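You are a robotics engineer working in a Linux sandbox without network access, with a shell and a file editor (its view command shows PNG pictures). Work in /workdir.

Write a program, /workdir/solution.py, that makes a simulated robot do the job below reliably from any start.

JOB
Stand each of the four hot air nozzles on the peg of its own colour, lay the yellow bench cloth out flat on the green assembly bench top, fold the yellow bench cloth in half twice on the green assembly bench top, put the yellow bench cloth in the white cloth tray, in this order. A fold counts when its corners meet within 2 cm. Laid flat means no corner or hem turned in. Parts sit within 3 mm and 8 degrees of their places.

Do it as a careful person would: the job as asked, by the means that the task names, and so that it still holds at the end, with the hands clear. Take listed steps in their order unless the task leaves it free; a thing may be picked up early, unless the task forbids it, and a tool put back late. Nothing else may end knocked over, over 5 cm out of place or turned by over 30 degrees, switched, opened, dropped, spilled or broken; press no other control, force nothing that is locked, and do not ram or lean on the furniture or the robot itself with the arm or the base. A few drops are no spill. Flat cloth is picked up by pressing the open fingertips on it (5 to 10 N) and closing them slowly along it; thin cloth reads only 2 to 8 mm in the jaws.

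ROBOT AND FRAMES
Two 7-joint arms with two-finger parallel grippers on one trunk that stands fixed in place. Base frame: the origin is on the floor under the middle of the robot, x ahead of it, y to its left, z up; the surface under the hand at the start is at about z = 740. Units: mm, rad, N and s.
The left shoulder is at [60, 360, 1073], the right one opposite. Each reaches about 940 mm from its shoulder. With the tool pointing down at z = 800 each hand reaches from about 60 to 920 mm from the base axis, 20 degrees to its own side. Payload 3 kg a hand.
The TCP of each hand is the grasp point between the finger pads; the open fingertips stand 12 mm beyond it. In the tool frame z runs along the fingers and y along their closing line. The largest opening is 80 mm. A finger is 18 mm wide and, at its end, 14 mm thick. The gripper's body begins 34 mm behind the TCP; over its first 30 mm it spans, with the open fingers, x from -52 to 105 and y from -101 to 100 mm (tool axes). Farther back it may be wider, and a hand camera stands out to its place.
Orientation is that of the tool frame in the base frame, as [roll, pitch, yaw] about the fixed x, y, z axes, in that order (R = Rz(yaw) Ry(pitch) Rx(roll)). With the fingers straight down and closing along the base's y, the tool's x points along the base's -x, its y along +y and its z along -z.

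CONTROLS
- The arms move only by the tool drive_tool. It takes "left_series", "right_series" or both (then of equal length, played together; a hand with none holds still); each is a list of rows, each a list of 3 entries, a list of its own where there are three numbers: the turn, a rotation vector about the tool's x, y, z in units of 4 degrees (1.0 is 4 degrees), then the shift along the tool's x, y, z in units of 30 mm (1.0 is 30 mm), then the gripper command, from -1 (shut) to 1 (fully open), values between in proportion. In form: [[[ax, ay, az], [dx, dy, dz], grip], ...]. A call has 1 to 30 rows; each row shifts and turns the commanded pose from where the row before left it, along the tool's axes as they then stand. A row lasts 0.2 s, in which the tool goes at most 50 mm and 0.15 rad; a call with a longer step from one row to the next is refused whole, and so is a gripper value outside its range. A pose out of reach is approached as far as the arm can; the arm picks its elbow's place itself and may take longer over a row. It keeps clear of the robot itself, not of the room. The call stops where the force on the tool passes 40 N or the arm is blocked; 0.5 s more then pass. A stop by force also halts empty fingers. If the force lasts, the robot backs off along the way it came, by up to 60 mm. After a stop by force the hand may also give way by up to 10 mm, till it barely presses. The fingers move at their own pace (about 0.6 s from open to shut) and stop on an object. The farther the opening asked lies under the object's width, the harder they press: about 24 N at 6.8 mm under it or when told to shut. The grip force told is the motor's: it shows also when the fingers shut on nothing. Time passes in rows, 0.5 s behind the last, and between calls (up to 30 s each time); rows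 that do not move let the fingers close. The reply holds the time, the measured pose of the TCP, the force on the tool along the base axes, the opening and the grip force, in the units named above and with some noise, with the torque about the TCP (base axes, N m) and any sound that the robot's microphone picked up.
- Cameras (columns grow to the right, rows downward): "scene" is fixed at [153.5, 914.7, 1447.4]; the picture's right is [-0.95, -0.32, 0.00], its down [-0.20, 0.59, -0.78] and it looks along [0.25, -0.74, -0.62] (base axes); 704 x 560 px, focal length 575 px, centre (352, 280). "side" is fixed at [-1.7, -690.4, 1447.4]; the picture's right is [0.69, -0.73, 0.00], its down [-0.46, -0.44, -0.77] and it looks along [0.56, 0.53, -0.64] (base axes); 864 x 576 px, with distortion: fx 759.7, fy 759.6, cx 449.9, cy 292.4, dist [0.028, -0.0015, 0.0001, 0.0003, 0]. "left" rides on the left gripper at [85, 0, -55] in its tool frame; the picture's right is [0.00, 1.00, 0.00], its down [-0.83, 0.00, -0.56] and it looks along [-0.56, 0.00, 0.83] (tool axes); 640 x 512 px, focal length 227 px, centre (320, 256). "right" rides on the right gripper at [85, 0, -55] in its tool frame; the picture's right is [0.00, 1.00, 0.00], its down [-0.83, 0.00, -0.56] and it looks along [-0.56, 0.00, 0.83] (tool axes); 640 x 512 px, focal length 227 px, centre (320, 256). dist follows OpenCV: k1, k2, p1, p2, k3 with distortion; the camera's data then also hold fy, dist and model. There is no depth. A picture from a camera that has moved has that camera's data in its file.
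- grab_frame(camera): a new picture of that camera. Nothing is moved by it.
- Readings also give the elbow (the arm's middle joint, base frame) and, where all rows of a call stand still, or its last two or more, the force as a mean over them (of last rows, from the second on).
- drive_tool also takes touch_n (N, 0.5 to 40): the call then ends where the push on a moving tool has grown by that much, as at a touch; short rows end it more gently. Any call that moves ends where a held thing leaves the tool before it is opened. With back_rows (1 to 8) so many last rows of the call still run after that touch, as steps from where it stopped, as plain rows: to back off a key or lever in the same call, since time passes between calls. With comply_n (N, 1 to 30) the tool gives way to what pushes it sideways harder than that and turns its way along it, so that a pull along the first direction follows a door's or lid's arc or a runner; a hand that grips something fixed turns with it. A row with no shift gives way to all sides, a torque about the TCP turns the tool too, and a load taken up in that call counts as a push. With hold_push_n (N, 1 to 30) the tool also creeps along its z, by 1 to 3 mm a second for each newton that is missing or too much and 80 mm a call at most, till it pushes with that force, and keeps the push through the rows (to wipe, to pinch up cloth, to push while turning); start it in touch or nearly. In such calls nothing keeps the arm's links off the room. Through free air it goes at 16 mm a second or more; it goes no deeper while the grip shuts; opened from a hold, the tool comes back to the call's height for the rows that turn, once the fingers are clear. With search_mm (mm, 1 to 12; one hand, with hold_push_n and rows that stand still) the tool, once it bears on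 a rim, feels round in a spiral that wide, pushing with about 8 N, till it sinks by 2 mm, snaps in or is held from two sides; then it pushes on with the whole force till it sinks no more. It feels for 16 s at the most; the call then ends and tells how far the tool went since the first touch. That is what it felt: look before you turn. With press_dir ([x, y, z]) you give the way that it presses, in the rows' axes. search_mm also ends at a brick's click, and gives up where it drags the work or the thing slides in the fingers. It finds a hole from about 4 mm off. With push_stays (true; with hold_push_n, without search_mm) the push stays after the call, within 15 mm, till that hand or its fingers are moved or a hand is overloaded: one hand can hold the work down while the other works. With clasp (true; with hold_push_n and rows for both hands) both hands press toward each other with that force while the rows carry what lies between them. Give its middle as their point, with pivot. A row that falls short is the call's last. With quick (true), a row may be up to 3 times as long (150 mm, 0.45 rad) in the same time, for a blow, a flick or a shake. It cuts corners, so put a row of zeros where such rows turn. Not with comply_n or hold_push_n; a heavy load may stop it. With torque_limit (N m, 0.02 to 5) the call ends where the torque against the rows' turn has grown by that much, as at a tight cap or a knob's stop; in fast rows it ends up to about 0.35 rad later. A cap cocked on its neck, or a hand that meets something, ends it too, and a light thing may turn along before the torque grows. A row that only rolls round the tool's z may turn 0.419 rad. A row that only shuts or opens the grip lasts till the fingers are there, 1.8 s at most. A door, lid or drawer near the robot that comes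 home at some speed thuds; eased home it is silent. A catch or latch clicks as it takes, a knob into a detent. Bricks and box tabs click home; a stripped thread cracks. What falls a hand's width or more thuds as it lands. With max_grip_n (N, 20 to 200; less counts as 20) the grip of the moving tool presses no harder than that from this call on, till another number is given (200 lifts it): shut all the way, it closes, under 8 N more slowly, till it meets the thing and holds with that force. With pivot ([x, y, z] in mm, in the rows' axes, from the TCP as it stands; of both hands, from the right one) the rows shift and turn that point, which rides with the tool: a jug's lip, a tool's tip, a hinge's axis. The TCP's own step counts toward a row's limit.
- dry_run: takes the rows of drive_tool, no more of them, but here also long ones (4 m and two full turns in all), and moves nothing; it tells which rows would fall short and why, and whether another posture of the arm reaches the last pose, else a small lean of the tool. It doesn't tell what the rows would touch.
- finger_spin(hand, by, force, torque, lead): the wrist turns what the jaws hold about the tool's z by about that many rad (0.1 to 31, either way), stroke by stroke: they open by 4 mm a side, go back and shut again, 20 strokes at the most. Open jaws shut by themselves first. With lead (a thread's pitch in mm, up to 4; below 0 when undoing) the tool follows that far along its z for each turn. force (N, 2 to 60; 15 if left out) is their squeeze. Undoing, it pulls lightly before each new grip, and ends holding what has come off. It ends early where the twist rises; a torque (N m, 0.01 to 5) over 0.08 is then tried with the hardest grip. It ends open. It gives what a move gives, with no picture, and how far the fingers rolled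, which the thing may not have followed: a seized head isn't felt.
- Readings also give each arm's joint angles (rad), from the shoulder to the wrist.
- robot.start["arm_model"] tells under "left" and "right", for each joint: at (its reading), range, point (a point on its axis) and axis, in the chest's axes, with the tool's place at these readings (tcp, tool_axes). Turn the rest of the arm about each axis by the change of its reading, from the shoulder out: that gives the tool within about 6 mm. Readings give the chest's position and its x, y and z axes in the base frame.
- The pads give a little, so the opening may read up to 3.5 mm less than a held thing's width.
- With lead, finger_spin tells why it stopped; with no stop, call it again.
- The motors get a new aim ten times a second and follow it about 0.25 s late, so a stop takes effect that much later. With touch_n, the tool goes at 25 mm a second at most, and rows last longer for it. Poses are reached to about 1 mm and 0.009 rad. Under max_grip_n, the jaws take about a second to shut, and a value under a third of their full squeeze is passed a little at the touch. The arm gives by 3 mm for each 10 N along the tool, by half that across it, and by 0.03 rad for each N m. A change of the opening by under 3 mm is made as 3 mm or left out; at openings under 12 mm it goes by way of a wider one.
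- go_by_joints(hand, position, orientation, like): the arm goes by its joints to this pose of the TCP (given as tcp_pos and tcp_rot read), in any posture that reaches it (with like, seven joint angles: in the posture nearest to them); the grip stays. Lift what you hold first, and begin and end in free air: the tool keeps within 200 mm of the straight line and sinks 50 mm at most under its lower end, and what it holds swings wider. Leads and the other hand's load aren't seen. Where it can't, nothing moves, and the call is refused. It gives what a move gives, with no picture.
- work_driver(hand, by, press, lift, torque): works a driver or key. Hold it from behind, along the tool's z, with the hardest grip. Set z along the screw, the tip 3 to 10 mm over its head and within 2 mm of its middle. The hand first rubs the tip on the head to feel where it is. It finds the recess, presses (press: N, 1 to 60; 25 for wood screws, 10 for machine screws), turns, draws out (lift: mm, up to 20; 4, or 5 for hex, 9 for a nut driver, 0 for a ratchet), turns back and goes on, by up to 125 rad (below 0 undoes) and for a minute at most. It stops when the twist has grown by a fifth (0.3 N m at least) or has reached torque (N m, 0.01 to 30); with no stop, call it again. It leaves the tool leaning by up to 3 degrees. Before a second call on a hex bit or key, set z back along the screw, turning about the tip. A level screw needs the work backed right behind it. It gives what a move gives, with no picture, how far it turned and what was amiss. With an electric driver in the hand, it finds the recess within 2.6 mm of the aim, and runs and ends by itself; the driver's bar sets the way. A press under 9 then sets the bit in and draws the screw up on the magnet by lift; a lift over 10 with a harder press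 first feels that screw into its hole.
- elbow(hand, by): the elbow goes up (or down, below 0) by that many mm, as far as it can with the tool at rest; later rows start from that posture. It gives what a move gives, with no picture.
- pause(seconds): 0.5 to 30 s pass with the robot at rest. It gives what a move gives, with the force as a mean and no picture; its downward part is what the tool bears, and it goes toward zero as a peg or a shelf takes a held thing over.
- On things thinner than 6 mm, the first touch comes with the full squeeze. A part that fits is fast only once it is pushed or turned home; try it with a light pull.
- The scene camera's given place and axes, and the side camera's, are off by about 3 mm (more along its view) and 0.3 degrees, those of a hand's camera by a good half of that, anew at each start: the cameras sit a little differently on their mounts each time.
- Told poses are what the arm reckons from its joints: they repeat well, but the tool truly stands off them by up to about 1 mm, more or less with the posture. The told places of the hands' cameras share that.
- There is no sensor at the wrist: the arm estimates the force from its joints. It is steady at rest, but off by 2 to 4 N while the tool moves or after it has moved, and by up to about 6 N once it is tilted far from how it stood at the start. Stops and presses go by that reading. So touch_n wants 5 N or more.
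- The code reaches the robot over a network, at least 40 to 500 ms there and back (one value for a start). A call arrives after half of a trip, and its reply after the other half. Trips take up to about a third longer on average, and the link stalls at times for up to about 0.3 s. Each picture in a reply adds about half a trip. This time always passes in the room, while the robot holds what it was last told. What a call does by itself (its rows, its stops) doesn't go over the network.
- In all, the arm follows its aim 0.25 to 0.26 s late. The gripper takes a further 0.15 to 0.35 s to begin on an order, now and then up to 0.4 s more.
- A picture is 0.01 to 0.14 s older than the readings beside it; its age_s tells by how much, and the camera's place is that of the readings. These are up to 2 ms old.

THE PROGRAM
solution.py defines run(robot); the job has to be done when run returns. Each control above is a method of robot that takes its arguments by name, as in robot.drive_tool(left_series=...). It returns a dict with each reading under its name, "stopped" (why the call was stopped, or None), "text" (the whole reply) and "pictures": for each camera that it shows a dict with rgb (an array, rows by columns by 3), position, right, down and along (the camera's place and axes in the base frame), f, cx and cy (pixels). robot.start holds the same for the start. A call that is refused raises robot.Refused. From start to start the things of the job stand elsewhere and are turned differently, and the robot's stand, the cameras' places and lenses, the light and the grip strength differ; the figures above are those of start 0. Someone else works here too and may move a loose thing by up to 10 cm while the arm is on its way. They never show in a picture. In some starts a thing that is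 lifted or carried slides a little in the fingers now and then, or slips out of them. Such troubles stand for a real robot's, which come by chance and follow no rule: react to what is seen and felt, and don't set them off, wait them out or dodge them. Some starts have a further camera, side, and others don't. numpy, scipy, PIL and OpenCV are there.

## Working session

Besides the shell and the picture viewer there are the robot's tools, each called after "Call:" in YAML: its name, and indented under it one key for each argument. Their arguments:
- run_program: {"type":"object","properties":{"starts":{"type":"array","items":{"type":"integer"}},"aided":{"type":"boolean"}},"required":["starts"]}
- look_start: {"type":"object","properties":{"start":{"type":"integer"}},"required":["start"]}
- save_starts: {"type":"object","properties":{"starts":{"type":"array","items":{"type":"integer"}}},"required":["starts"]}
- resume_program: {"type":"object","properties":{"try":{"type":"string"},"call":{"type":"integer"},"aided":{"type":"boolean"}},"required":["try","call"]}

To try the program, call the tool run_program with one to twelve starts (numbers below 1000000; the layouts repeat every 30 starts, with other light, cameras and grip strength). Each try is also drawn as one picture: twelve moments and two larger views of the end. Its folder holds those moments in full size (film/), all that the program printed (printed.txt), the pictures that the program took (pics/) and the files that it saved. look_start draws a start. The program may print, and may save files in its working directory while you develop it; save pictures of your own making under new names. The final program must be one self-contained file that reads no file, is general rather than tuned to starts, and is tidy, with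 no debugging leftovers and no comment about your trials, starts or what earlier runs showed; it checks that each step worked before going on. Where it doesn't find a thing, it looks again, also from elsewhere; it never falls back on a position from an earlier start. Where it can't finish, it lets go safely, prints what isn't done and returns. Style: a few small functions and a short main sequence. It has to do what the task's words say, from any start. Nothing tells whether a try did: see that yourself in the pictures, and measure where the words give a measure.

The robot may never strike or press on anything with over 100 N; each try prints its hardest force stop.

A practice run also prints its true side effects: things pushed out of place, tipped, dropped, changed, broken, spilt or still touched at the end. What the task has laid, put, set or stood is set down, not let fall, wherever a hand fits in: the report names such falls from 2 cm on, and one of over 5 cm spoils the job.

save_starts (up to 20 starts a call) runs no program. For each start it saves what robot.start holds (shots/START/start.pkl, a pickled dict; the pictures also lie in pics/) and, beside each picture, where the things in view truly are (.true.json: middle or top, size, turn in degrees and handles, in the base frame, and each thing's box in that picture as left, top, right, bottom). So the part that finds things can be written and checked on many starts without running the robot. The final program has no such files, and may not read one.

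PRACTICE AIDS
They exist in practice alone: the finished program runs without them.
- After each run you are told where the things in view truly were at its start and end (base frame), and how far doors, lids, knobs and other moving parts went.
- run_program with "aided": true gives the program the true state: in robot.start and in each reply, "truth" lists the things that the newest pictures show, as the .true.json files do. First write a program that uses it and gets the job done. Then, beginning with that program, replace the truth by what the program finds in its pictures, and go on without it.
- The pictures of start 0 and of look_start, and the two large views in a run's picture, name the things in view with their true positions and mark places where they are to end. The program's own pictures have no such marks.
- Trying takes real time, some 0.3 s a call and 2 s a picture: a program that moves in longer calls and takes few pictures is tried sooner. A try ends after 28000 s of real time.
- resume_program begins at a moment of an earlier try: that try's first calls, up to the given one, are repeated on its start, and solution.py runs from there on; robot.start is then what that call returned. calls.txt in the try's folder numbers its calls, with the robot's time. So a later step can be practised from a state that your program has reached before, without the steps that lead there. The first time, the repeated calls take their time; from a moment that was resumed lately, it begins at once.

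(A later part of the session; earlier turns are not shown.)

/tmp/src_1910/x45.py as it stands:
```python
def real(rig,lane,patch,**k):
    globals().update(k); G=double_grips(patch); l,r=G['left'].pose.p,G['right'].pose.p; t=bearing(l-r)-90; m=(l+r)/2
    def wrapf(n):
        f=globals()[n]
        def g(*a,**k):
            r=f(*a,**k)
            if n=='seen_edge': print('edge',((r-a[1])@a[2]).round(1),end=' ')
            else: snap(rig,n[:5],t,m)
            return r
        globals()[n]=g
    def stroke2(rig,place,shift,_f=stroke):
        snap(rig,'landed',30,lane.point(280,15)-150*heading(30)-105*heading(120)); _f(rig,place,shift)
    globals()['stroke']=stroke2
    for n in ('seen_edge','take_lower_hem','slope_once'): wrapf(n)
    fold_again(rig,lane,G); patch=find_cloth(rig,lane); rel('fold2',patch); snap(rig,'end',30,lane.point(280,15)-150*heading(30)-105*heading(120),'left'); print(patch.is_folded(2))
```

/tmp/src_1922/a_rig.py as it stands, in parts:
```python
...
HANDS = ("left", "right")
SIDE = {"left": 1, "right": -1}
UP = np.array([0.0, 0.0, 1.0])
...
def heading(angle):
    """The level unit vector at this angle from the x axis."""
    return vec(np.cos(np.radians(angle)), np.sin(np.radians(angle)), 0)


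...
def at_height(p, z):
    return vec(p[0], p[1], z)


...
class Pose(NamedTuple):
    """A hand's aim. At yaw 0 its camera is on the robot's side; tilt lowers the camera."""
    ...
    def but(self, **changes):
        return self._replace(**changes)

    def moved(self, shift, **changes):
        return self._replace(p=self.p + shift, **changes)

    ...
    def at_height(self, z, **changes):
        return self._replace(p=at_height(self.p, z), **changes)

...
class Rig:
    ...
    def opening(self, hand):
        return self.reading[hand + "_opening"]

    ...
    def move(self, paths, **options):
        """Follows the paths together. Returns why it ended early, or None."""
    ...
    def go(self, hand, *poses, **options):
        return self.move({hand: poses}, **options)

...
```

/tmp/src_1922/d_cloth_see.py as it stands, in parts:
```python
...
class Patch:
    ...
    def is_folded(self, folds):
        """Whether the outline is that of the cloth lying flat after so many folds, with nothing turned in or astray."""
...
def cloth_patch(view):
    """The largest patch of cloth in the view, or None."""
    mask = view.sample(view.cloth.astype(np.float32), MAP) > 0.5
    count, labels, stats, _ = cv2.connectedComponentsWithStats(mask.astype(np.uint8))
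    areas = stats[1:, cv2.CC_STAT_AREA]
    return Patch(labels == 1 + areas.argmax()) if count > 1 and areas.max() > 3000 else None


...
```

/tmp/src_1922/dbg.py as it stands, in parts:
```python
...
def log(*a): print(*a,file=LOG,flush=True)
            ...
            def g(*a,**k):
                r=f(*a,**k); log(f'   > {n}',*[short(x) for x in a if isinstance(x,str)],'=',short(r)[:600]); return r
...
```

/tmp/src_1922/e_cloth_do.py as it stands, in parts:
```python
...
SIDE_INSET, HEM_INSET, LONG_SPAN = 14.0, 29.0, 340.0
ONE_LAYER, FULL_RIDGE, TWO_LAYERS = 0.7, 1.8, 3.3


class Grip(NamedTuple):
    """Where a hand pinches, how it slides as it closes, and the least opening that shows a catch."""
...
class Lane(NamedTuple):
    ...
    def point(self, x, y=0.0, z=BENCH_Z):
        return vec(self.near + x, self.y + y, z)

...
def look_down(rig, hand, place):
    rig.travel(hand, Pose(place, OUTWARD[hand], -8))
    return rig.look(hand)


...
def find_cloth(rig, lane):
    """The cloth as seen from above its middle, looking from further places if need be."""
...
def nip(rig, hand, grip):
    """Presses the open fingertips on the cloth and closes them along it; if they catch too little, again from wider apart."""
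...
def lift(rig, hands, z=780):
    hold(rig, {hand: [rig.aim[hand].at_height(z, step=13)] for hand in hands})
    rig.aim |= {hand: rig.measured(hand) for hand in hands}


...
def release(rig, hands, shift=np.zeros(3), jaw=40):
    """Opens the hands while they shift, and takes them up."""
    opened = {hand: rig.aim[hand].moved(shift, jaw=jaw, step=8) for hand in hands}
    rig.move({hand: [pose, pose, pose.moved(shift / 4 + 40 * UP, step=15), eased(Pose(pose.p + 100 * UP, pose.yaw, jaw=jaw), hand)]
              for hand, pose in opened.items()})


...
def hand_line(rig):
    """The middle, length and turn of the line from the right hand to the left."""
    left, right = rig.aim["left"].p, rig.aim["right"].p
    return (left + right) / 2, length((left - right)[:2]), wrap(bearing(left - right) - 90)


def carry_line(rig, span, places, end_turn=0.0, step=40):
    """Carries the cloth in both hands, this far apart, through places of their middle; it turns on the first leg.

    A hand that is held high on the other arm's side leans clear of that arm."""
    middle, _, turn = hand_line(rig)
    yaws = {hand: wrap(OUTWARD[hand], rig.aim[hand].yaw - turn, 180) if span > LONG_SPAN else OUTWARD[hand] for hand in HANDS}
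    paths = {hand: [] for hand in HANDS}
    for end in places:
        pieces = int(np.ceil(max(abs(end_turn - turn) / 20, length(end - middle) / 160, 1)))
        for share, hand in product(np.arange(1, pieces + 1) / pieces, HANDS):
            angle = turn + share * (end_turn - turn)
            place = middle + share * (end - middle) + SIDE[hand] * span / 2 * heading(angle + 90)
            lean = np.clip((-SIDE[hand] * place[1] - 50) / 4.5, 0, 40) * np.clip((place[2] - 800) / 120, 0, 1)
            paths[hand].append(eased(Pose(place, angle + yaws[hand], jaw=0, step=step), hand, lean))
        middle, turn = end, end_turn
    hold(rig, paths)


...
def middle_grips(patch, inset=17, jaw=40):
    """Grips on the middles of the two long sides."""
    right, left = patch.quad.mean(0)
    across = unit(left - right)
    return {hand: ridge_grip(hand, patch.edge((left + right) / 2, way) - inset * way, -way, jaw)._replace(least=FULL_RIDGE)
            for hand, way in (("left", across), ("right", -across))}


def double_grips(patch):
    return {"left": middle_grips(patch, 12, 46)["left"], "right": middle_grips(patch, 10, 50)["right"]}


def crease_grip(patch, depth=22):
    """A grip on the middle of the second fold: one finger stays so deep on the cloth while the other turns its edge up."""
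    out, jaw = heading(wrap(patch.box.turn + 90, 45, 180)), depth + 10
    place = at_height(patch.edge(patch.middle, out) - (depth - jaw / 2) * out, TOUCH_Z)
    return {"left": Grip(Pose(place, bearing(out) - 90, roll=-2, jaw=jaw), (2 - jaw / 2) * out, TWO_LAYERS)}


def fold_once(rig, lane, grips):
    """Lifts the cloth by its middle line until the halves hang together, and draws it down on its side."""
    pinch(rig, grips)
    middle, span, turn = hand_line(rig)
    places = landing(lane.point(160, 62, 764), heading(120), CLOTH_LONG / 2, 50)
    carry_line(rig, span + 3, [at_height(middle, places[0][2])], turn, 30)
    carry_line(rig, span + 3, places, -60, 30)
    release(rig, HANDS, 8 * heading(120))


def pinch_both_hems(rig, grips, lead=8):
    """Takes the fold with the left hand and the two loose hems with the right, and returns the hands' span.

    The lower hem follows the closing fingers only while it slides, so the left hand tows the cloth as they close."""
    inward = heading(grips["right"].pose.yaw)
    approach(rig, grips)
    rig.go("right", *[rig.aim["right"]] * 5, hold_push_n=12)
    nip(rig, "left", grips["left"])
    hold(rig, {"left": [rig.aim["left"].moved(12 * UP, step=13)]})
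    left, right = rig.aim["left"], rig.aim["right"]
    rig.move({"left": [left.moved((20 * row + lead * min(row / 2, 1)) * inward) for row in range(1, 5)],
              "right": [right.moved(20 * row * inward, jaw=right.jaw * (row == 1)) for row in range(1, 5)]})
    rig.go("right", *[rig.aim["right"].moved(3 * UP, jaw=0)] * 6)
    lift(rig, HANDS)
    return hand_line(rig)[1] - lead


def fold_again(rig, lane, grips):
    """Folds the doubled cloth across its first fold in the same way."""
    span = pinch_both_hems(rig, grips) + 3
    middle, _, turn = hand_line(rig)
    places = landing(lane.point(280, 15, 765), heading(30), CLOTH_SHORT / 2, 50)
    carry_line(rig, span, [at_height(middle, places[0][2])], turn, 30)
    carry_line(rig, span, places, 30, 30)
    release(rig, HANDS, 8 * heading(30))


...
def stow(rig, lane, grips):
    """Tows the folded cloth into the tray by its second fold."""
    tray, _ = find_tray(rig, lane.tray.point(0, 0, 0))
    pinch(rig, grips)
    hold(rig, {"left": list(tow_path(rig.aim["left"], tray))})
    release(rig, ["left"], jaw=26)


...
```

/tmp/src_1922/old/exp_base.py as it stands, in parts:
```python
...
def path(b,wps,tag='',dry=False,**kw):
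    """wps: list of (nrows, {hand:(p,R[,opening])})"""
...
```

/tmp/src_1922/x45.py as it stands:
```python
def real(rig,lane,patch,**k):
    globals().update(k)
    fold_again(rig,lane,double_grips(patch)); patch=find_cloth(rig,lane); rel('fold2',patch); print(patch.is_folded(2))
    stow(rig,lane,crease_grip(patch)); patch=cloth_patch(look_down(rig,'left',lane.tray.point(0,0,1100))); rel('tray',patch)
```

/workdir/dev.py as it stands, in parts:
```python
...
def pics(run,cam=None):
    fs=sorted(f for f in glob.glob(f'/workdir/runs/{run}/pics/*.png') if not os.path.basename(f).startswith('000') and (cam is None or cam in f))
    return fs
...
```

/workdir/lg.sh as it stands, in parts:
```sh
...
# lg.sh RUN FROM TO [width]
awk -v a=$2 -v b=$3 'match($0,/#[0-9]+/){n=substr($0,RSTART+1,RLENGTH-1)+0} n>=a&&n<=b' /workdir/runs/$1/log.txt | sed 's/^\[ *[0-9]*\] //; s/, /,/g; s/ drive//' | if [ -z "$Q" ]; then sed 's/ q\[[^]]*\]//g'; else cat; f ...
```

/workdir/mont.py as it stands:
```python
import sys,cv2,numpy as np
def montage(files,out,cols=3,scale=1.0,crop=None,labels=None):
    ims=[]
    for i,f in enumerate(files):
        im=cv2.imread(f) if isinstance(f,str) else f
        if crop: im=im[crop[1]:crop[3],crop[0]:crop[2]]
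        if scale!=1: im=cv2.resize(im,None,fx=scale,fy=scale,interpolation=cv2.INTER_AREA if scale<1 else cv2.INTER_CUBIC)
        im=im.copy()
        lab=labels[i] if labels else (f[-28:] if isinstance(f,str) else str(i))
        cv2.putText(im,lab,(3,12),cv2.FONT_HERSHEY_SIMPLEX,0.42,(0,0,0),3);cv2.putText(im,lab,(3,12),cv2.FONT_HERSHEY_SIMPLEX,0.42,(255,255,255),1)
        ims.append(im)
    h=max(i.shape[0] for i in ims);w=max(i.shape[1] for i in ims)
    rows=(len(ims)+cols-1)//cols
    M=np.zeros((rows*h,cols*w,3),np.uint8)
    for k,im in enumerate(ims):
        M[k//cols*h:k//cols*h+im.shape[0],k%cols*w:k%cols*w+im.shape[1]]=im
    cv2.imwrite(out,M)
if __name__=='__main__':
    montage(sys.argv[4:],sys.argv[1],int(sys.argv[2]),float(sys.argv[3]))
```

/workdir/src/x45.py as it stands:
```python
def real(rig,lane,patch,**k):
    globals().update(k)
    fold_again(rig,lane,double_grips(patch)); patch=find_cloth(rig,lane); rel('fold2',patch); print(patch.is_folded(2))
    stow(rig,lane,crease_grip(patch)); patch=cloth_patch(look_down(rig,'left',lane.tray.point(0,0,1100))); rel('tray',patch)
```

```bash
cd /workdir; for s in 11 14 5; do grep -A13 -m1 "STEP fold_again" runs/143_start$s/log.txt | sed 's/ q\[[^]]*\]//g' | cut -c1-170; grep -B1 "STEP put_cloth" runs/143_start$s/log.txt | cut -c1-40;  done; grep -B4 -A6 "#231 " runs/143_start1/log.txt | cut -c1-250;  grep -B3 -A2 "#150 " runs/143_start14/log.txt | cut -c1-250; cat dev.py | head -40; cat pq.py; nproc
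```

```text
STEP fold_again t=688.8 #266
   NOTE f1[[154,-96,3],[147,-100,3],[-142,-98,1],[-148,-100,7]]
[2552] #267 t=692.6 drive  |l [508.5, -2.4, 780.2] F[-0.1, 1.6, 0.2] o45.7 |r [603.1, -165.7, 780.2] F[-1.0, -2.2, -0.9] o50.2 
[2557] #268 t=694.2 drive  |l [508.4, -2.4, 759.9] F[0.4, 2.1, -0.2] o45.7 |r [602.8, -166.8, 760.7] F[-1.2, -2.2, -1.2] o50.2 
[2569] #269 t=695.9 drive  |r [603.8, -166.2, 756.3] F[-6.4, -3.9, 10.7] o50.2 
[2624] #270 t=703.2 drive  |l [510.2, -3.9, 754.1] F[-2.6, 4.5, 8.7] o7.8 
[2638] #271 t=705.0 drive  |l [510.1, -4.0, 754.3] F[-0.3, 1.2, 1.7] o3.4 
   NOTE l3.4*
[2647] #272 t=705.9 drive  |l [509.1, -4.2, 764.5] F[1.0, 0.9, -2.8] o3.2 
[2666] #273 t=707.9 drive  |l [465.7, 71.6, 764.6] F[0.4, -0.9, -0.2] o3.2 |r [565.1, -95.8, 756.3] F[-2.0, -0.6, 14.5] o4.2 
[2681] #274 t=709.8 drive  |r [565.0, -95.9, 756.5] F[0.7, 1.8, 6.7] o3.7 
[2691] #275 t=710.9 drive  |l [465.8, 71.9, 775.4] F[0.9, 0.0, -2.2] o3.2 |r [563.5, -97.4, 773.0] F[-1.4, -1.1, -2.6] o2.9 
   NOTE tow l3.2 r2.9
[2694] #276 pic right cloth [[454, -165, 749], [674, -34, 743], [681, -26, 743], [454, -163, 741]] 0.46
   > find_nozzle red = Nozzle(red, [540.
STEP put_cloth_away t=185.3 #93
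STEP fold_again t=635.7 #255
   NOTE f1[[143,-101,3],[151,-99,2],[-146,-98,8],[-149,-102,11]]
[1755] #256 t=640.5 drive  |l [526.2, 144.4, 779.9] F[-0.4, -0.8, 0.6] o45.6 |r [620.0, -20.4, 780.8] F[1.4, -0.3, -0.2] o49.0 
[1757] #257 t=642.1 drive  |l [526.2, 144.0, 760.4] F[0.1, -1.7, -0.4] o45.6 |r [619.7, -21.6, 759.9] F[1.2, 0.1, -0.1] o49.0 
[1761] #258 t=643.9 drive  |r [620.1, -21.1, 755.0] F[-3.6, -3.2, 12.2] o49.0 
[1771] #259 t=647.8 drive  |l [527.3, 142.7, 754.9] F[-0.7, -0.8, 5.6] o3.6 
   NOTE l3.6
[1774] #260 t=648.8 drive  |l [526.7, 142.7, 764.0] F[-0.7, -3.1, 1.1] o3.5 
[1802] #261 t=651.2 drive  |l [482.9, 217.6, 764.5] F[0.5, -3.4, -0.1] o3.5 |r [581.5, 49.4, 755.1] F[1.6, 0.1, 9.6] o2.8 
[1822] #262 t=653.2 drive  |r [580.9, 49.1, 755.6] F[1.2, 0.8, 2.9] o2.8 
[1834] #263 t=654.4 drive  |l [483.4, 218.5, 778.1] F[-0.6, -2.5, -0.8] o3.5 |r [580.4, 48.3, 774.9] F[-0.2, 0.1, -0.9] o2.8 
   NOTE tow l3.5 r2.8
[1837] #264 pic right cloth [[471, -19, 751], [690, 108, 743], [697, 114, 742], [472, -16, 749]] 0.45
   NOTE got[[125,-100,3],[134,-99,2],[-126,-100,9],[-128,-102,11]]
   > find_nozzle red = Nozzle(red, [587.
STEP put_cloth_away t=289.4 #142
STEP fold_again t=921.8 #381
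   NOTE f1[[146,-99,2],[152,-97,1],[-146,-94,8],[-147,-97,11]]
[2735] #382 t=926.7 drive  |l [530.0, 110.5, 780.0] F[0.3, 0.8, -0.2] o46.0 |r [623.6, -50.4, 781.4] F[-1.4, 1.0, -0.3] o49.8 
[2741] #383 t=928.3 drive  |l [531.0, 109.3, 759.6] F[-0.2, 0.3, 1.5] o46.0 |r [623.2, -51.2, 760.0] F[-1.7, -0.3, -0.4] o49.8 
[2752] #384 t=930.0 drive  |r [623.9, -51.0, 754.9] F[-6.4, -0.9, 11.7] o49.8 
[2779] #385 t=933.8 drive  |l [533.2, 107.9, 754.3] F[-2.3, 4.3, 12.6] o2.3 
   NOTE l2.3
[2787] #386 t=934.7 drive  |l [531.8, 107.2, 762.7] F[1.8, -0.5, -1.3] o2.3 
[2801] #387 t=936.5 drive  |l [488.1, 183.5, 762.9] F[2.9, -2.9, -0.7] o2.3 |r [584.1, 19.4, 755.1] F[-0.5, 3.0, 8.5] o5.0 
[2806] #388 t=938.4 drive  |r [583.8, 19.2, 755.2] F[-0.5, 4.7, 6.1] o4.2 
[2810] #389 t=939.5 drive  |l [488.6, 184.4, 776.7] F[0.9, 0.1, -0.3] o2.3 |r [582.1, 18.0, 774.8] F[-1.2, 4.1, -1.7] o4.2 
   NOTE tow l2.3 r4.2
[2812] #390 pic right cloth [[696, 82, 741], [472, -46, 748], [473, -44, 751], [692, 78, 742]] 0.45
   NOTE got[[125,-97,2],[131,-95,1],[-127,-97,8],[-125,-96,11]]
   > find_nozzle red = Nozzle(red, [586.
STEP put_cloth_away t=480.6 #232
[1765] #228 t=567.4 drive  |l [410.1, 158.8, 779.5] F[2.4, -1.2, -2.1] o39.9 q[0.2, 0.3, 0.2, 2.7, -0.4, 0.2, -0.8] |r [414.4, -108.5, 779.8] F[-0.1, 0.8, 0.2] o40.5 q[0.4, 0.3, 0.2, 2.6, -0.3, 0.2, -0.8] 
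[1766] #229 t=569.0 drive  |l [411.6, 161.2, 759.4] F[1.2, -1.4, -2.8] o39.9 q[0.3, 0.4, 0.1, 2.6, -0.4, 0.1, -0.7] |r [414.6, -107.3, 760.7] F[0.1, -0.1, 0.6] o40.5 q[0.4, 0.4, 0.1, 2.6, -0.3, 0.2, -0.7] 
[1804] #230 t=576.3 drive  |r [413.9, -106.3, 753.9] F[0.9, 0.3, 3.8] o3.0 q[0.4, 0.4, 0.1, 2.6, -0.3, 0.2, -0.7] 
   NOTE r3.0
[1816] #231 t=577.9 drive FORCE-STOP row 5 ( |l [411.4, 160.4, 754.5] F[2.4, -0.5, 1.5] o30.0 q[0.3, 0.4, 0.1, 2.6, -0.4, 0.1, -0.7] 
[1827] #232 t=579.7 drive  |l [412.1, 160.1, 756.4] F[2.3, -1.1, -0.3] o0.9 q[0.3, 0.4, 0.1, 2.6, -0.4, 0.1, -0.7] 
   NOTE l0.9*
[1835] #233 t=581.0 drive  |l [412.0, 160.3, 778.9] F[3.4, -0.8, -2.9] o0.9 q[0.2, 0.3, 0.2, 2.7, -0.4, 0.2, -0.8] |r [414.0, -106.3, 780.2] F[1.0, 1.1, -0.1] o2.7 q[0.4, 0.3, 0.2, 2.6, -0.3, 0.2, -0.8] 
STEP spread t=581.0 #233 0.0
[1842] #234 t=582.2 drive  |l [412.7, 161.7, 849.9] F[2.2, -0.8, -1.5] o0.9 q[0.1, 0.1, 0.4, 2.7, -0.1, 0.4, -1.0] |r [413.8, -108.1, 849.0] F[1.4, 0.2, -0.3] o2.7 q[0.3, 0.1, 0.3, 2.6, -0.1, 0.4, -0.9] 
[1858] #235 t=584.6 drive  |l [353.4, 169.7, 1152.8] F[1.9, -1.6, -3.5] o0.9 q[0.2, -0.7, 0.3, 2.5, 0.2, 1.3, -1.2] |r [354.1, -100.5, 1152.5] F[0.8, 1.3, -0.4] o2.7 q[0.4, -0.6, 0.3, 2.4, 0.2, 1.3, -1.0] 
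STEP take_diagonal t=301.8 #147
[ 422] #148 t=304.8 drive  |l [658.4, 186.3, 781.4] F[0.6, -2.3, -0.1] o44.0 q[0.2, 0.7, 0.1, 1.9, -0.2, 0.6, -2.0] 
[ 425] #149 t=306.4 drive  |l [657.9, 187.2, 759.4] F[-0.6, -3.1, 0.6] o44.0 q[0.2, 0.7, 0.1, 1.9, -0.2, 0.5, -2.0] 
[ 430] #150 t=308.4 drive FORCE-STOP row 5 ( |l [658.0, 186.7, 753.0] F[0.0, -1.2, 1.4] o2.0 q[0.2, 0.7, 0.1, 1.9, -0.2, 0.5, -2.0] 
   NOTE l2.0
[ 434] #151 t=309.8 drive  |l [659.3, 185.8, 779.9] F[-0.2, -1.7, 0.9] o2.0 q[0.1, 0.7, 0.1, 1.9, -0.2, 0.6, -2.0] 
import glob,json,cv2,numpy as np,sys,os,importlib.util
from mont import montage
def lib(*parts):
    src=''.join(open(f).read() for f in sorted(glob.glob('/workdir/src/[a-h]_*.py')))
    m=type(sys)('sol'); sys.modules['sol']=m; exec(compile(src,'/tmp/sol_all.py','exec'),m.__dict__); open('/tmp/sol_all.py','w').write(src); return m
def pics(run,cam=None):
    fs=sorted(f for f in glob.glob(f'/workdir/runs/{run}/pics/*.png') if not os.path.basename(f).startswith('000') and (cam is None or cam in f))
    return fs
def load(f):
    p=json.load(open(f[:-4]+'.json')); p['rgb']=cv2.imread(f)[:,:,::-1].copy(); return p
def truths(run):
    T={};out=[]
    for f in sorted(glob.glob(f'/workdir/runs/{run}/truth_*.json')):
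        for t in json.load(open(f)): T[t['name']]=t
        out.append(dict(T))
    return out
# python3 pq.py RUN:first:last ... right pics (+left) between log call numbers
from dev import *
import re
I=[];L=[]
for a in sys.argv[1:]:
    run,lo,hi=a.split(':'); run=os.path.basename(glob.glob(f'runs/{run}*')[0])
    G=[(int(m[1]),m[2]) for m in re.finditer(r'#(\d+) pic (\w+)',open(f'runs/{run}/log.txt').read())]
    P=[f for f in pics(run) if not os.path.basename(f).startswith('000')][-len(G):]
    for (n,cam),f in zip(G,P):
        if int(lo)<=n<=int(hi):
            im=cv2.imread(f)
            if cam=='right' or os.environ.get('FULL'): im=im[60:440,130:510].astype(np.float32); im=(255*(im/255)**0.7).astype(np.uint8)
            else:
                m=(im[...,2].astype(int)-im[...,0]>50); m[380:]=0; ys,xs=np.nonzero(m); cy,cx=int(np.median(ys)),int(np.median(xs)); r=int(os.environ.get('R',115))
                im=cv2.resize(im[max(cy-r,0):cy+r,cx-r:cx+r],(380,380),interpolation=cv2.INTER_CUBIC)
            sc=float(os.environ.get('SC',0.7)); I.append(cv2.resize(im,None,fx=sc,fy=sc,interpolation=cv2.INTER_AREA)); L.append(f'{run[9:]} #{n}')
montage(I,'view/a.png',int(os.environ.get('COLS',7)),labels=L)
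2
```

```bash
cd /workdir; SC=1 COLS=4 R=90 python3 pq.py 143_start11:266:282 143_start14:255:270 143_start5:381:396; cp view/a.png view/b.png; SC=0.62 COLS=8 python3 pq.py 143_start1:197:361 143_start14:178:243 143_start5:282:370 143_start11:129:255
```

```text
(no output)
```

View /workdir/view/b.png

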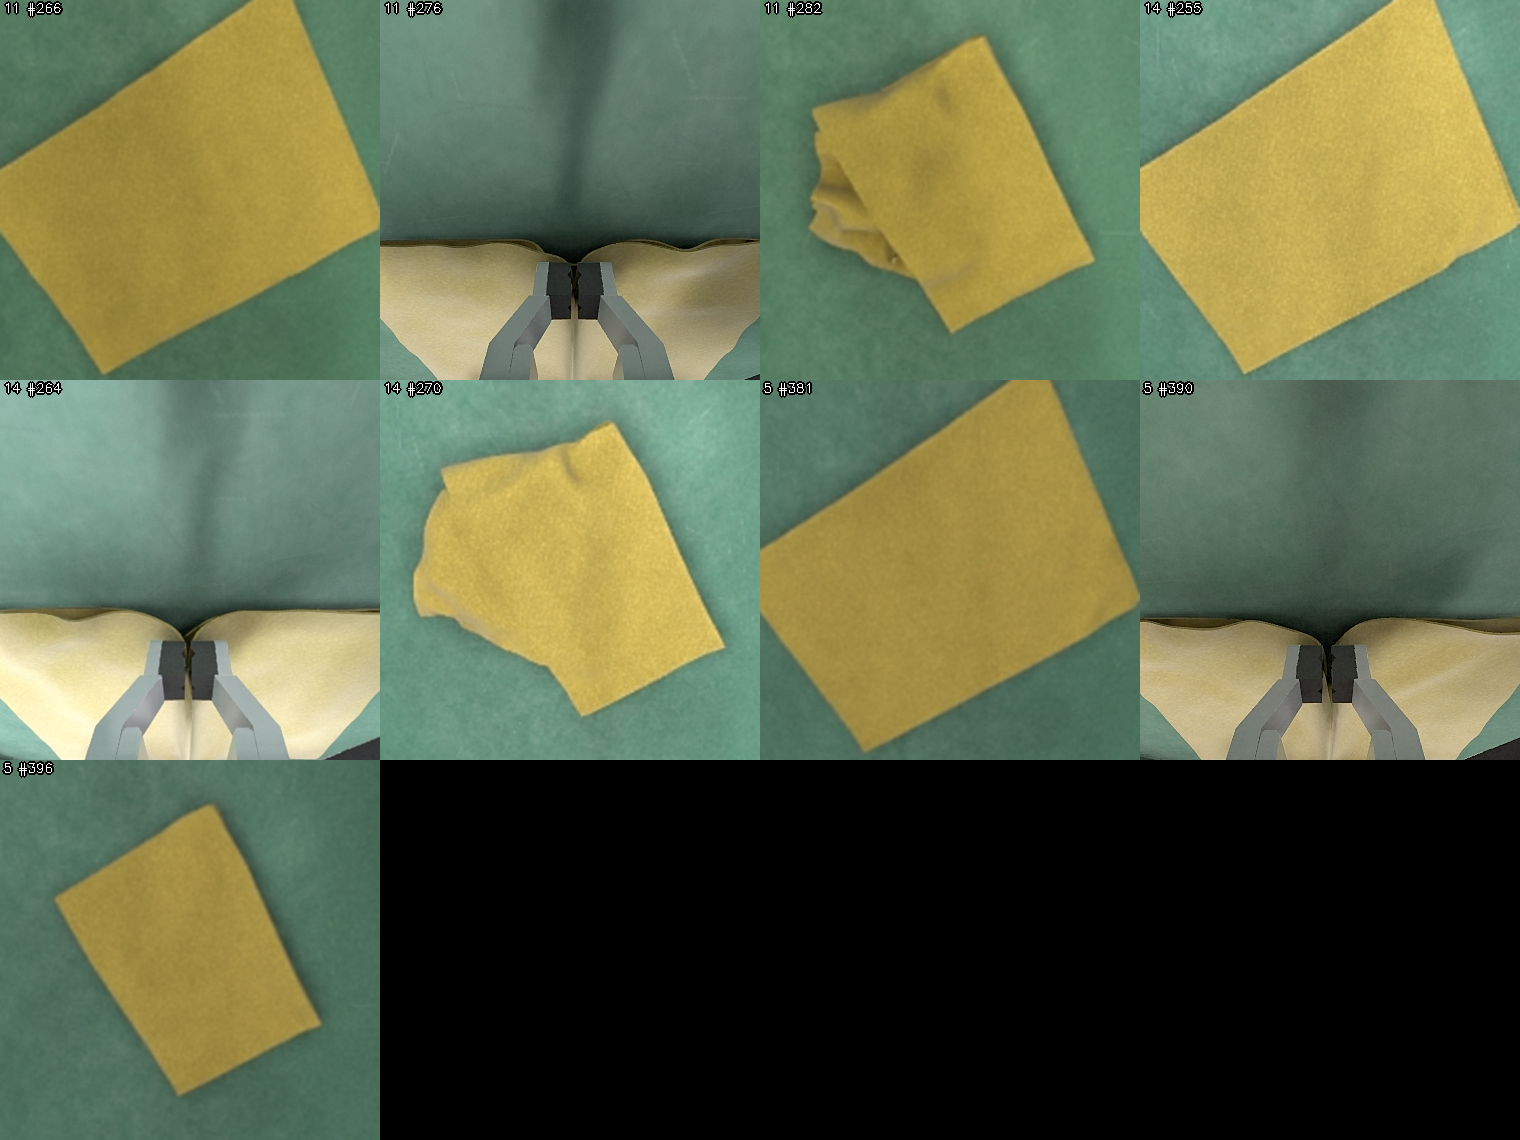

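View /workdir/view/a.png

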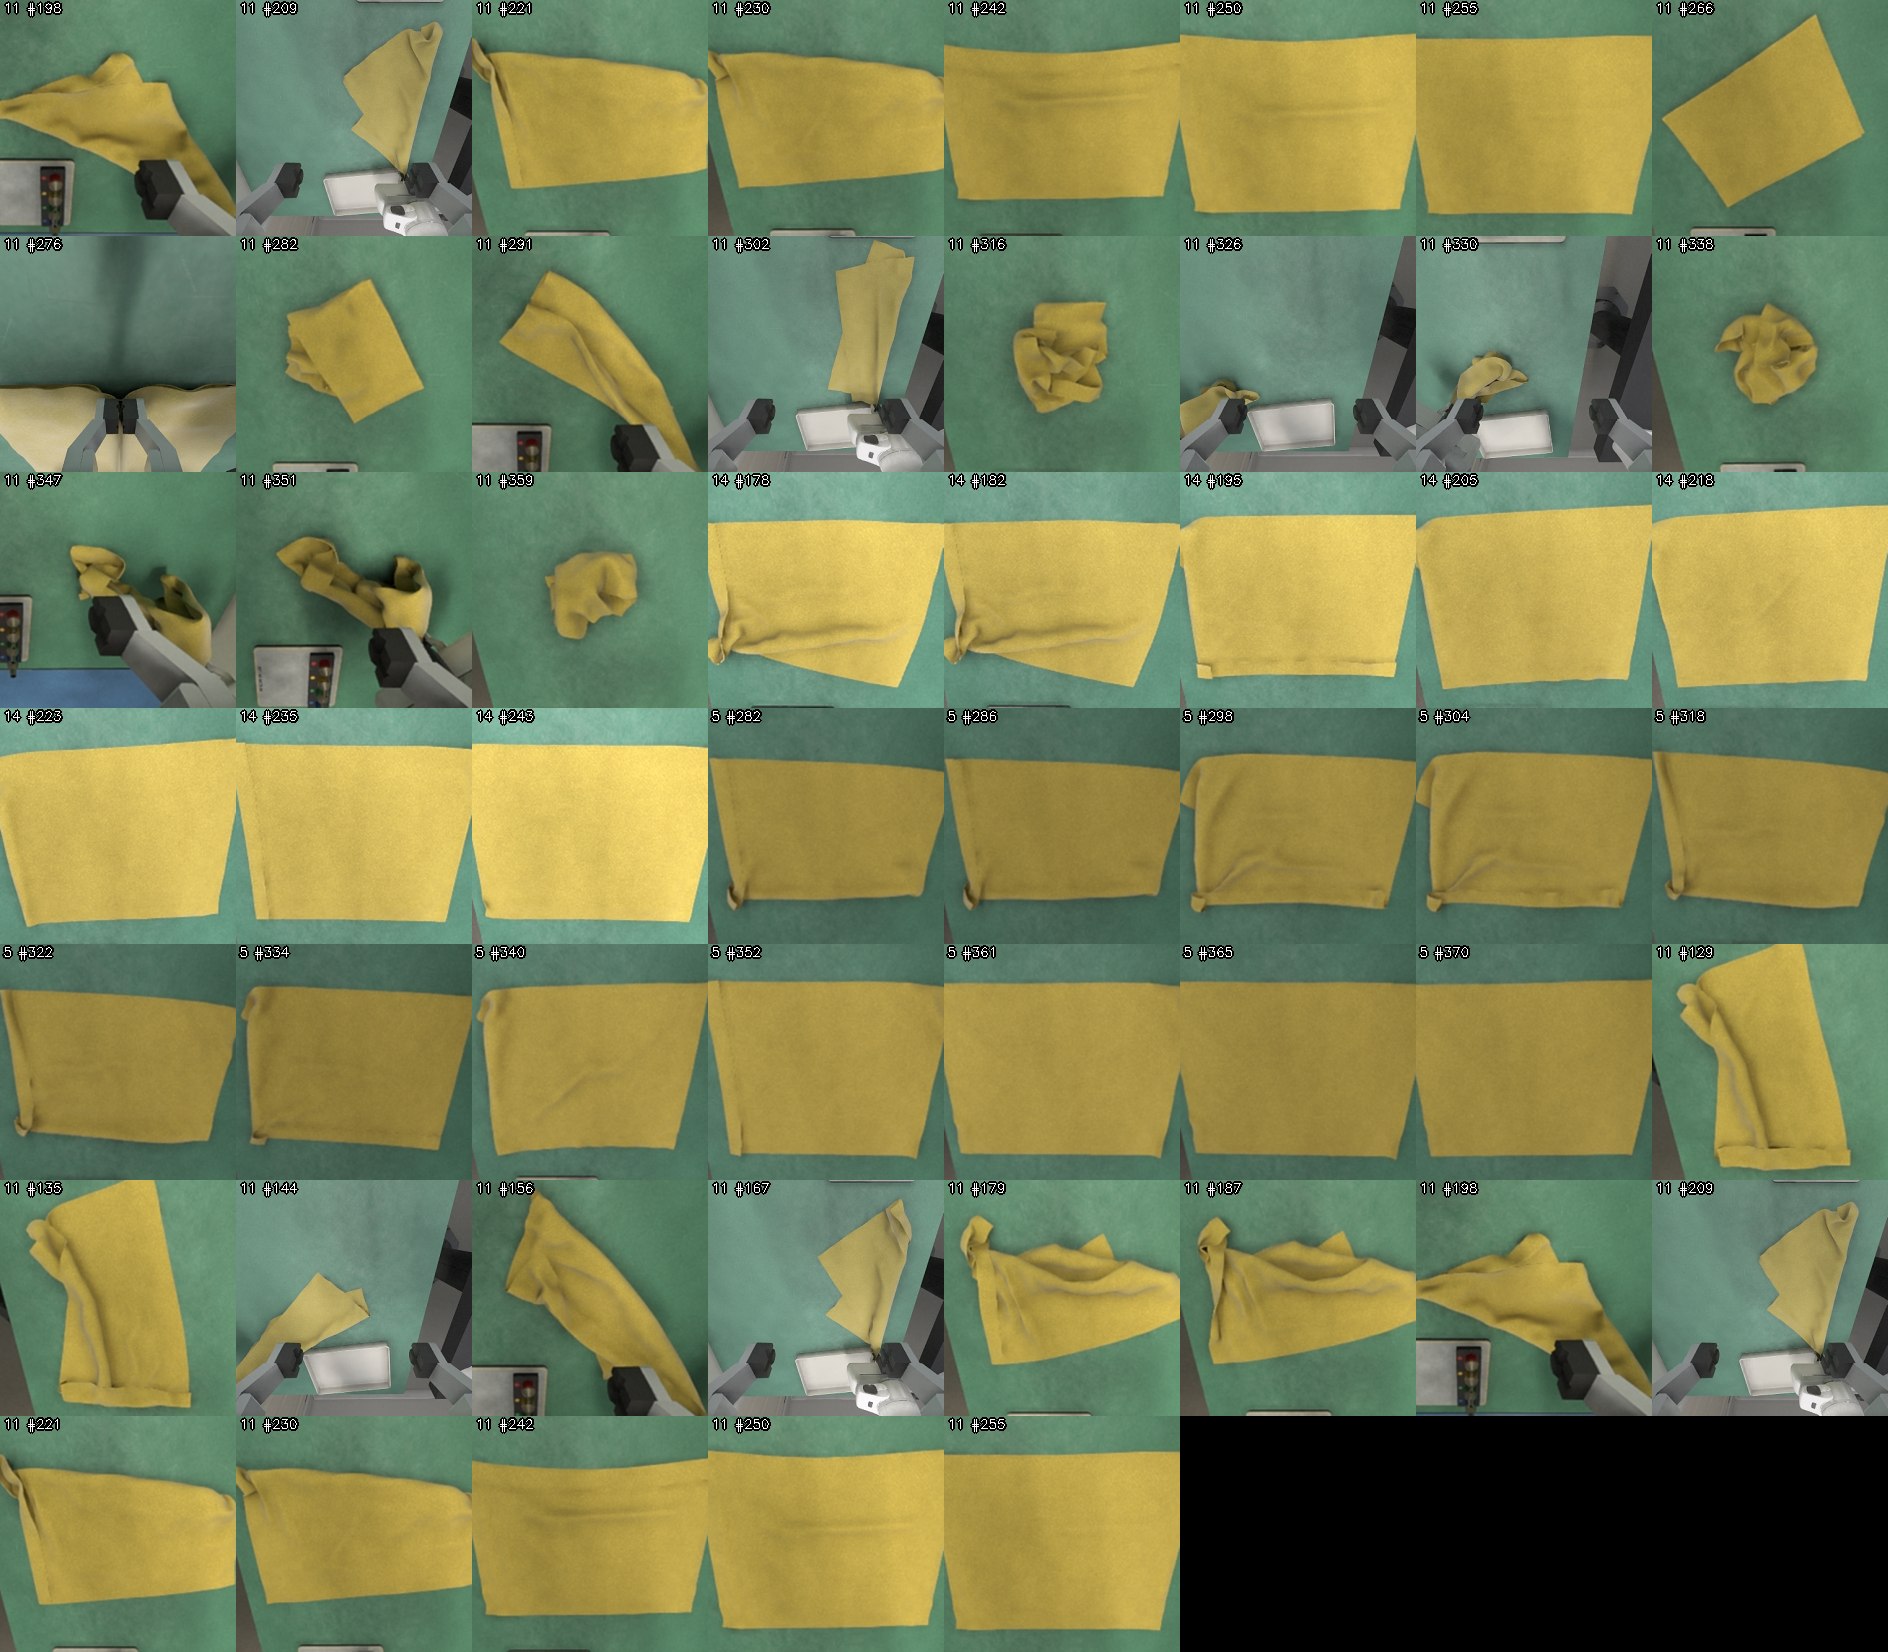

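```bash
cd /workdir; cat > /tmp/z.py <<'EOF'
import sys; sys.path.insert(0,'/workdir')
from dev import *
import re
I=[];L=[]
for run,n in (('143_start11',276),('143_start14',264),('143_start5',390)):
    G=[(int(m[1]),m[2]) for m in re.finditer(r'#(\d+) pic (\w+)',open(f'runs/{run}/log.txt').read())]
    P=pics(run)[-len(G):]; f=P[[g[0] for g in G].index(n)]
    im=cv2.imread(f)[290:390,270:370].astype(np.float32); im=(255*(im/255)**0.5).astype(np.uint8); I.append(cv2.resize(im,None,fx=6,fy=6,interpolation=cv2.INTER_CUBIC)); L.append(run)
montage(I,'view/a.png',3,labels=L)
EOF
python3 /tmp/z.py
```

```text
(no output)
```

View /workdir/view/a.png

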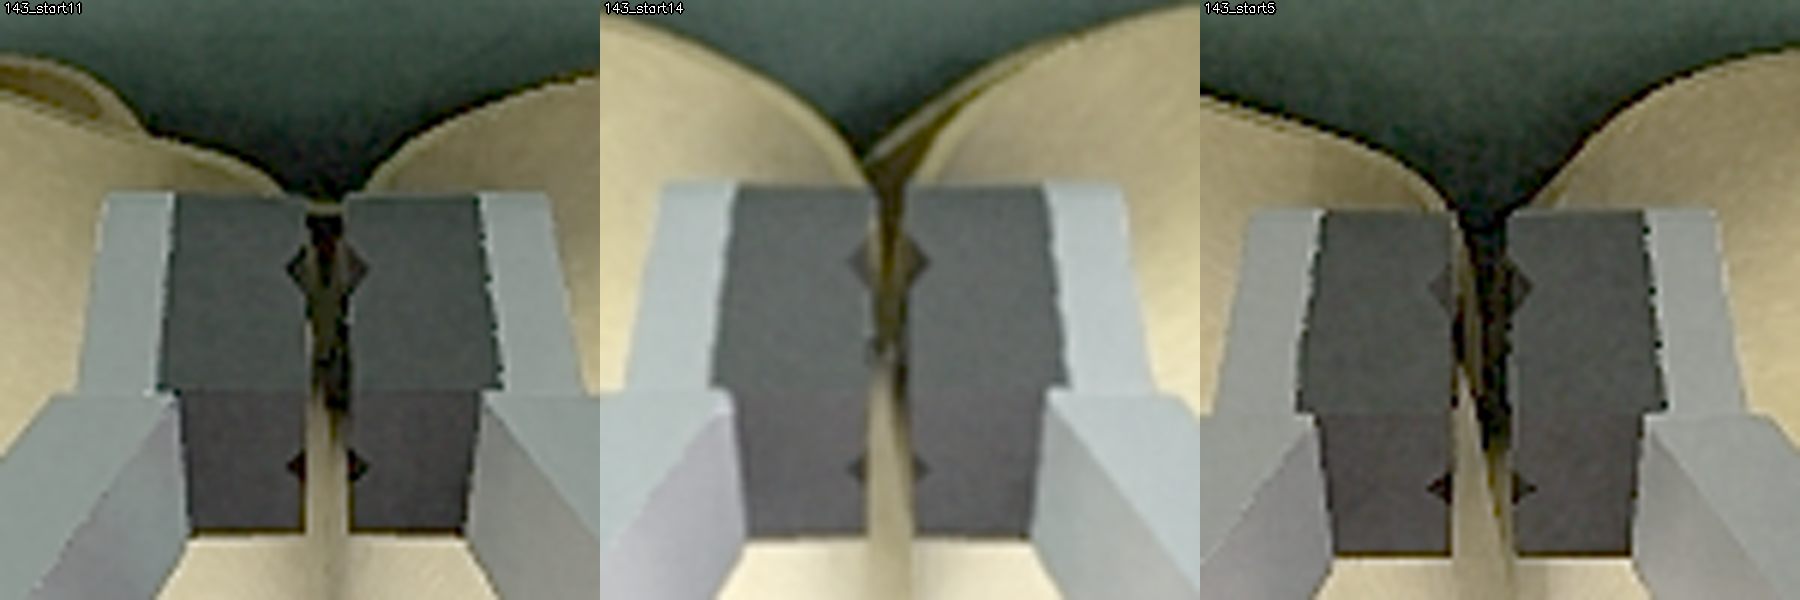

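```bash
cd /workdir; python3 - <<'EOF'
s=open('src/e_cloth_do.py').read()
s=s.replace('middle_grips(patch, 10, 50)["right"]','middle_grips(patch, HEM_IN, 50)["right"]')
s=s.replace("ONE_LAYER, FULL_RIDGE, TWO_LAYERS = 0.7, 1.8, 3.3\n","ONE_LAYER, FULL_RIDGE, TWO_LAYERS, BOTH_HEMS = 0.7, 1.8, 3.3, 4.0\nHEM_IN = 17\n")
s=s.replace('''    rig.go("right", *[rig.aim["right"].moved(3 * UP, jaw=0)] * 6)
    lift(rig, HANDS)
    return hand_line(rig)[1] - lead
''','''    rig.move({"left": [rig.aim["left"].moved(-lead * inward)] * 6, "right": [rig.aim["right"].moved(3 * UP, jaw=0)] * 6})
    if rig.opening("right") < BOTH_HEMS:
        again = rig.aim["right"].moved(4 * UP, jaw=32)
        rig.go("right", again.but(jaw=0), again, again)
        nip(rig, "right", Grip(again, np.zeros(3), FULL_RIDGE))
    lift(rig, HANDS)
''')
s=s.replace('''    span = pinch_both_hems(rig, grips) + 3
    middle, _, turn = hand_line(rig)
''','''    pinch_both_hems(rig, grips)
    middle, span, turn = hand_line(rig)
''').replace("carry_line(rig, span, [at_height(middle, places[0][2])], turn, 30)\n    carry_line(rig, span, places, 30, 30)","carry_line(rig, span + 3, [at_height(middle, places[0][2])], turn, 30)\n    carry_line(rig, span + 3, places, 30, 30)")
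s=s.replace("with the right, and returns the hands' span.","with the right.")
open('src/e_cloth_do.py','w').write(s)
open('src/x45.py','w').write('''def real(rig,lane,patch,tray=False,**k):
    globals().update(k)
    fold_again(rig,lane,double_grips(patch)); patch=find_cloth(rig,lane); rel('fold2',patch); print(patch.is_folded(2))
    if tray: stow(rig,lane,crease_grip(patch)); patch=cloth_patch(look_down(rig,'left',lane.tray.point(0,0,1100))); rel('tray',patch)
''')
EOF
rm -rf lock/*; ./mk6.sh "x7 x14 x21 x32 x45 x46" "V=[(real,dict(BOTH_HEMS=9))]"
```

```text
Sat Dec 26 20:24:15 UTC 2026
```

Call:
resume_program:
  try: "088_start3"
  call: 94
  aided: true

```text
start 3: the program ran to its end; ended at 266 s after 17 calls; force stops 0; side effects: none; picture: runs/144_start3/film.png
truly, at the start (base frame, mm): fine nozzle middle [532.0, -395.0, 769.0], turned 90.0 degrees; small nozzle middle [430.0, -433.0, 751.0], turned 159.0 degrees; medium nozzle middle [526.0, -256.0, 769.0], turned -178.0 degrees; wide nozzle middle [398.0, -306.0, 752.0], turned 128.0 degrees; yellow bench cloth middle [518.0, 77.0, 763.0], its own corners [[576.0, 89.0, 741.0], [587.0, 11.0, 757.0], [440.0, 18.0, 742.0], [519.0, 198.0, 741.0]], 16% lying open; green assembly bench top top [700.0, 60.0, 740.0], turned -90.0 degrees; white cloth tray top [596.0, 397.0, 744.0], turned 88.0 degrees; nozzle rack middle [585.0, -300.0, 760.0], turned -90.0 degrees; nozzle panel middle [535.0, -300.0, 744.0], turned -90.0 degrees; cloth tray middle [596.0, 397.0, 755.0], turned -92.0 degrees
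truly, at the end (base frame, mm): fine nozzle middle [532.0, -395.0, 769.0], turned 90.0 degrees; small nozzle middle [430.0, -433.0, 751.0], turned 159.0 degrees; medium nozzle middle [526.0, -256.0, 769.0], turned -178.0 degrees; wide nozzle middle [398.0, -306.0, 752.0], turned 128.0 degrees; yellow bench cloth middle [602.0, 35.0, 745.0], its own corners [[588.0, -86.0, 744.0], [591.0, -83.0, 741.0], [600.0, -85.0, 741.0], [591.0, -88.0, 748.0]], 26% lying open; green assembly bench top top [700.0, 60.0, 740.0], turned -90.0 degrees; white cloth tray top [596.0, 397.0, 744.0], turned 88.0 degrees; nozzle panel middle [535.0, -300.0, 744.0], turned -90.0 degrees; nozzle rack middle [585.0, -300.0, 760.0], turned -90.0 degrees
real {'BOTH_HEMS': 9}
fold2 [218. 155. -59.] [[-4,2,4],[0,3,1],[7,-3,1],[-3,-1,8]] meet [5, 5, 9, 9, 12, 12]
True
```

```bash
cd /workdir; sed 's/ q\[[^]]*\]//g' runs/144_start3/log.txt | cut -c1-170 | head -22
```

```text
STEP fold_again t=230.1 #0
   NOTE f1[[151,-105,8],[151,-102,3],[-147,-98,1],[-145,-103,3]]
[   5] #1 t=233.9 drive  |l [500.8, 124.7, 780.4] F[-0.6, -1.1, 1.3] o45.6 |r [589.9, -32.7, 779.7] F[0.0, 1.9, 0.6] o50.0 
[   8] #2 t=235.4 drive  |l [500.6, 123.6, 759.8] F[0.0, -0.9, 2.0] o45.6 |r [592.6, -33.2, 759.7] F[-0.5, 0.5, 1.3] o50.0 
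[  12] #3 t=237.0 drive  |r [593.0, -33.0, 754.8] F[-2.8, 0.1, 11.4] o50.0 
[  24] #4 t=240.9 drive  |l [502.1, 121.9, 754.5] F[-0.6, 1.7, 6.8] o2.7 
   NOTE l2.7
[  26] #5 t=241.7 drive  |l [501.6, 122.0, 762.7] F[0.5, -1.3, -1.3] o2.7 
[  32] #6 t=243.4 drive  |l [457.2, 197.2, 764.3] F[2.6, -4.7, -0.4] o2.7 |r [553.6, 37.4, 755.3] F[-0.6, 3.5, 9.6] o5.1 
[  39] #7 t=245.2 drive  |l [461.3, 190.8, 763.9] F[-1.2, -0.1, 0.4] o2.7 |r [553.5, 37.2, 755.4] F[0.4, 2.3, 6.4] o4.3 
[  44] #8 t=246.8 drive  |r [552.4, 35.0, 756.3] F[-0.2, 1.3, 0.7] o32.4 
[  58] #9 t=250.5 drive  |r [552.7, 36.5, 755.2] F[0.9, 0.7, 6.3] o4.3 
   NOTE r4.3
[  62] #10 t=251.6 drive  |l [461.4, 190.3, 777.3] F[0.0, -0.7, -1.5] o2.7 |r [552.2, 35.8, 776.2] F[0.3, 1.5, 0.6] o4.3 
   NOTE tow l2.7 r4.3
[  63] #11 pic right cloth [[448, -39, 741], [669, 92, 743], [671, 92, 747], [454, -39, 743]] 0.45
   NOTE got[[131,-101,7],[129,-100,3],[-128,-101,1],[-123,-104,3]]
[  70] #12 t=253.7 drive  |l [460.5, 191.6, 931.8] F[-0.8, -1.5, 0.5] o2.7 |r [553.0, 34.3, 932.7] F[0.6, 1.6, 0.4] o4.3 
[  85] #13 t=258.2 drive  |l [605.2, 142.5, 765.3] F[-1.5, -2.4, 1.1] o3.0 |r [696.4, -15.6, 765.7] F[-0.8, 1.2, 1.8] o4.3 
[  90] #14 t=260.3 drive  |l [612.0, 146.0, 865.0] F[-0.4, -1.8, -0.6] o40.0 |r [703.7, -12.0, 865.2] F[0.5, 0.9, 0.6] o40.2 
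[  92] #15 t=263.5 drive  |r [469.6, -520.1, 1000.5] F[0.8, 2.1, -0.3] o79.9 
[  94] #16 t=266.0 drive  |l [580.4, 48.3, 1098.6] F[0.2, -1.4, 1.4] o79.9 
```

```bash
cd /workdir; python3 - <<'EOF'
s=open('src/e_cloth_do.py').read()
s=s.replace('''    if rig.opening("right") < BOTH_HEMS:
        again = rig.aim["right"].moved(4 * UP, jaw=32)
        rig.go("right", again.but(jaw=0), again, again)
        nip(rig, "right", Grip(again, np.zeros(3), FULL_RIDGE))
''','''    for least, rise in ((BOTH_HEMS, 4), (TWO_LAYERS, 9)):
        if rig.opening("right") < least:
            again = rig.aim["right"].moved(rise * UP, jaw=32)
            rig.go("right", again.but(jaw=0), again, again)
            nip(rig, "right", Grip(again, np.zeros(3), FULL_RIDGE))
''')
s=s.replace("20 * row","TOW * row").replace("HEM_IN = 17","HEM_IN = 17; TOW = 20; LEAN = 25")
s=s.replace("def carry_line(rig, span, places, end_turn=0.0, step=40):","def carry_line(rig, span, places, end_turn=0.0, step=40, roll=0):")
s=s.replace("Pose(place, angle + yaws[hand], jaw=0, step=step)","Pose(place, angle + yaws[hand], roll=-SIDE[hand] * roll, jaw=0, step=step)")
s=s.replace("lane.point(280, 15, 765), heading(30)","lane.point(240, 5, 769), heading(30)").replace('''places, 30, 30)
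    release(rig, HANDS, 8 * heading(30))''','''places, 30, 30, LEAN)
    release(rig, HANDS, 8 * heading(30), 30)''')
open('src/e_cloth_do.py','w').write(s)
EOF
rm -rf lock/*; ./mk6.sh "x7 x14 x21 x32 x45 x46" "V=[(real,dict(TOW=9,tray=True))]"
```

```text
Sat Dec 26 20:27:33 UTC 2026
```

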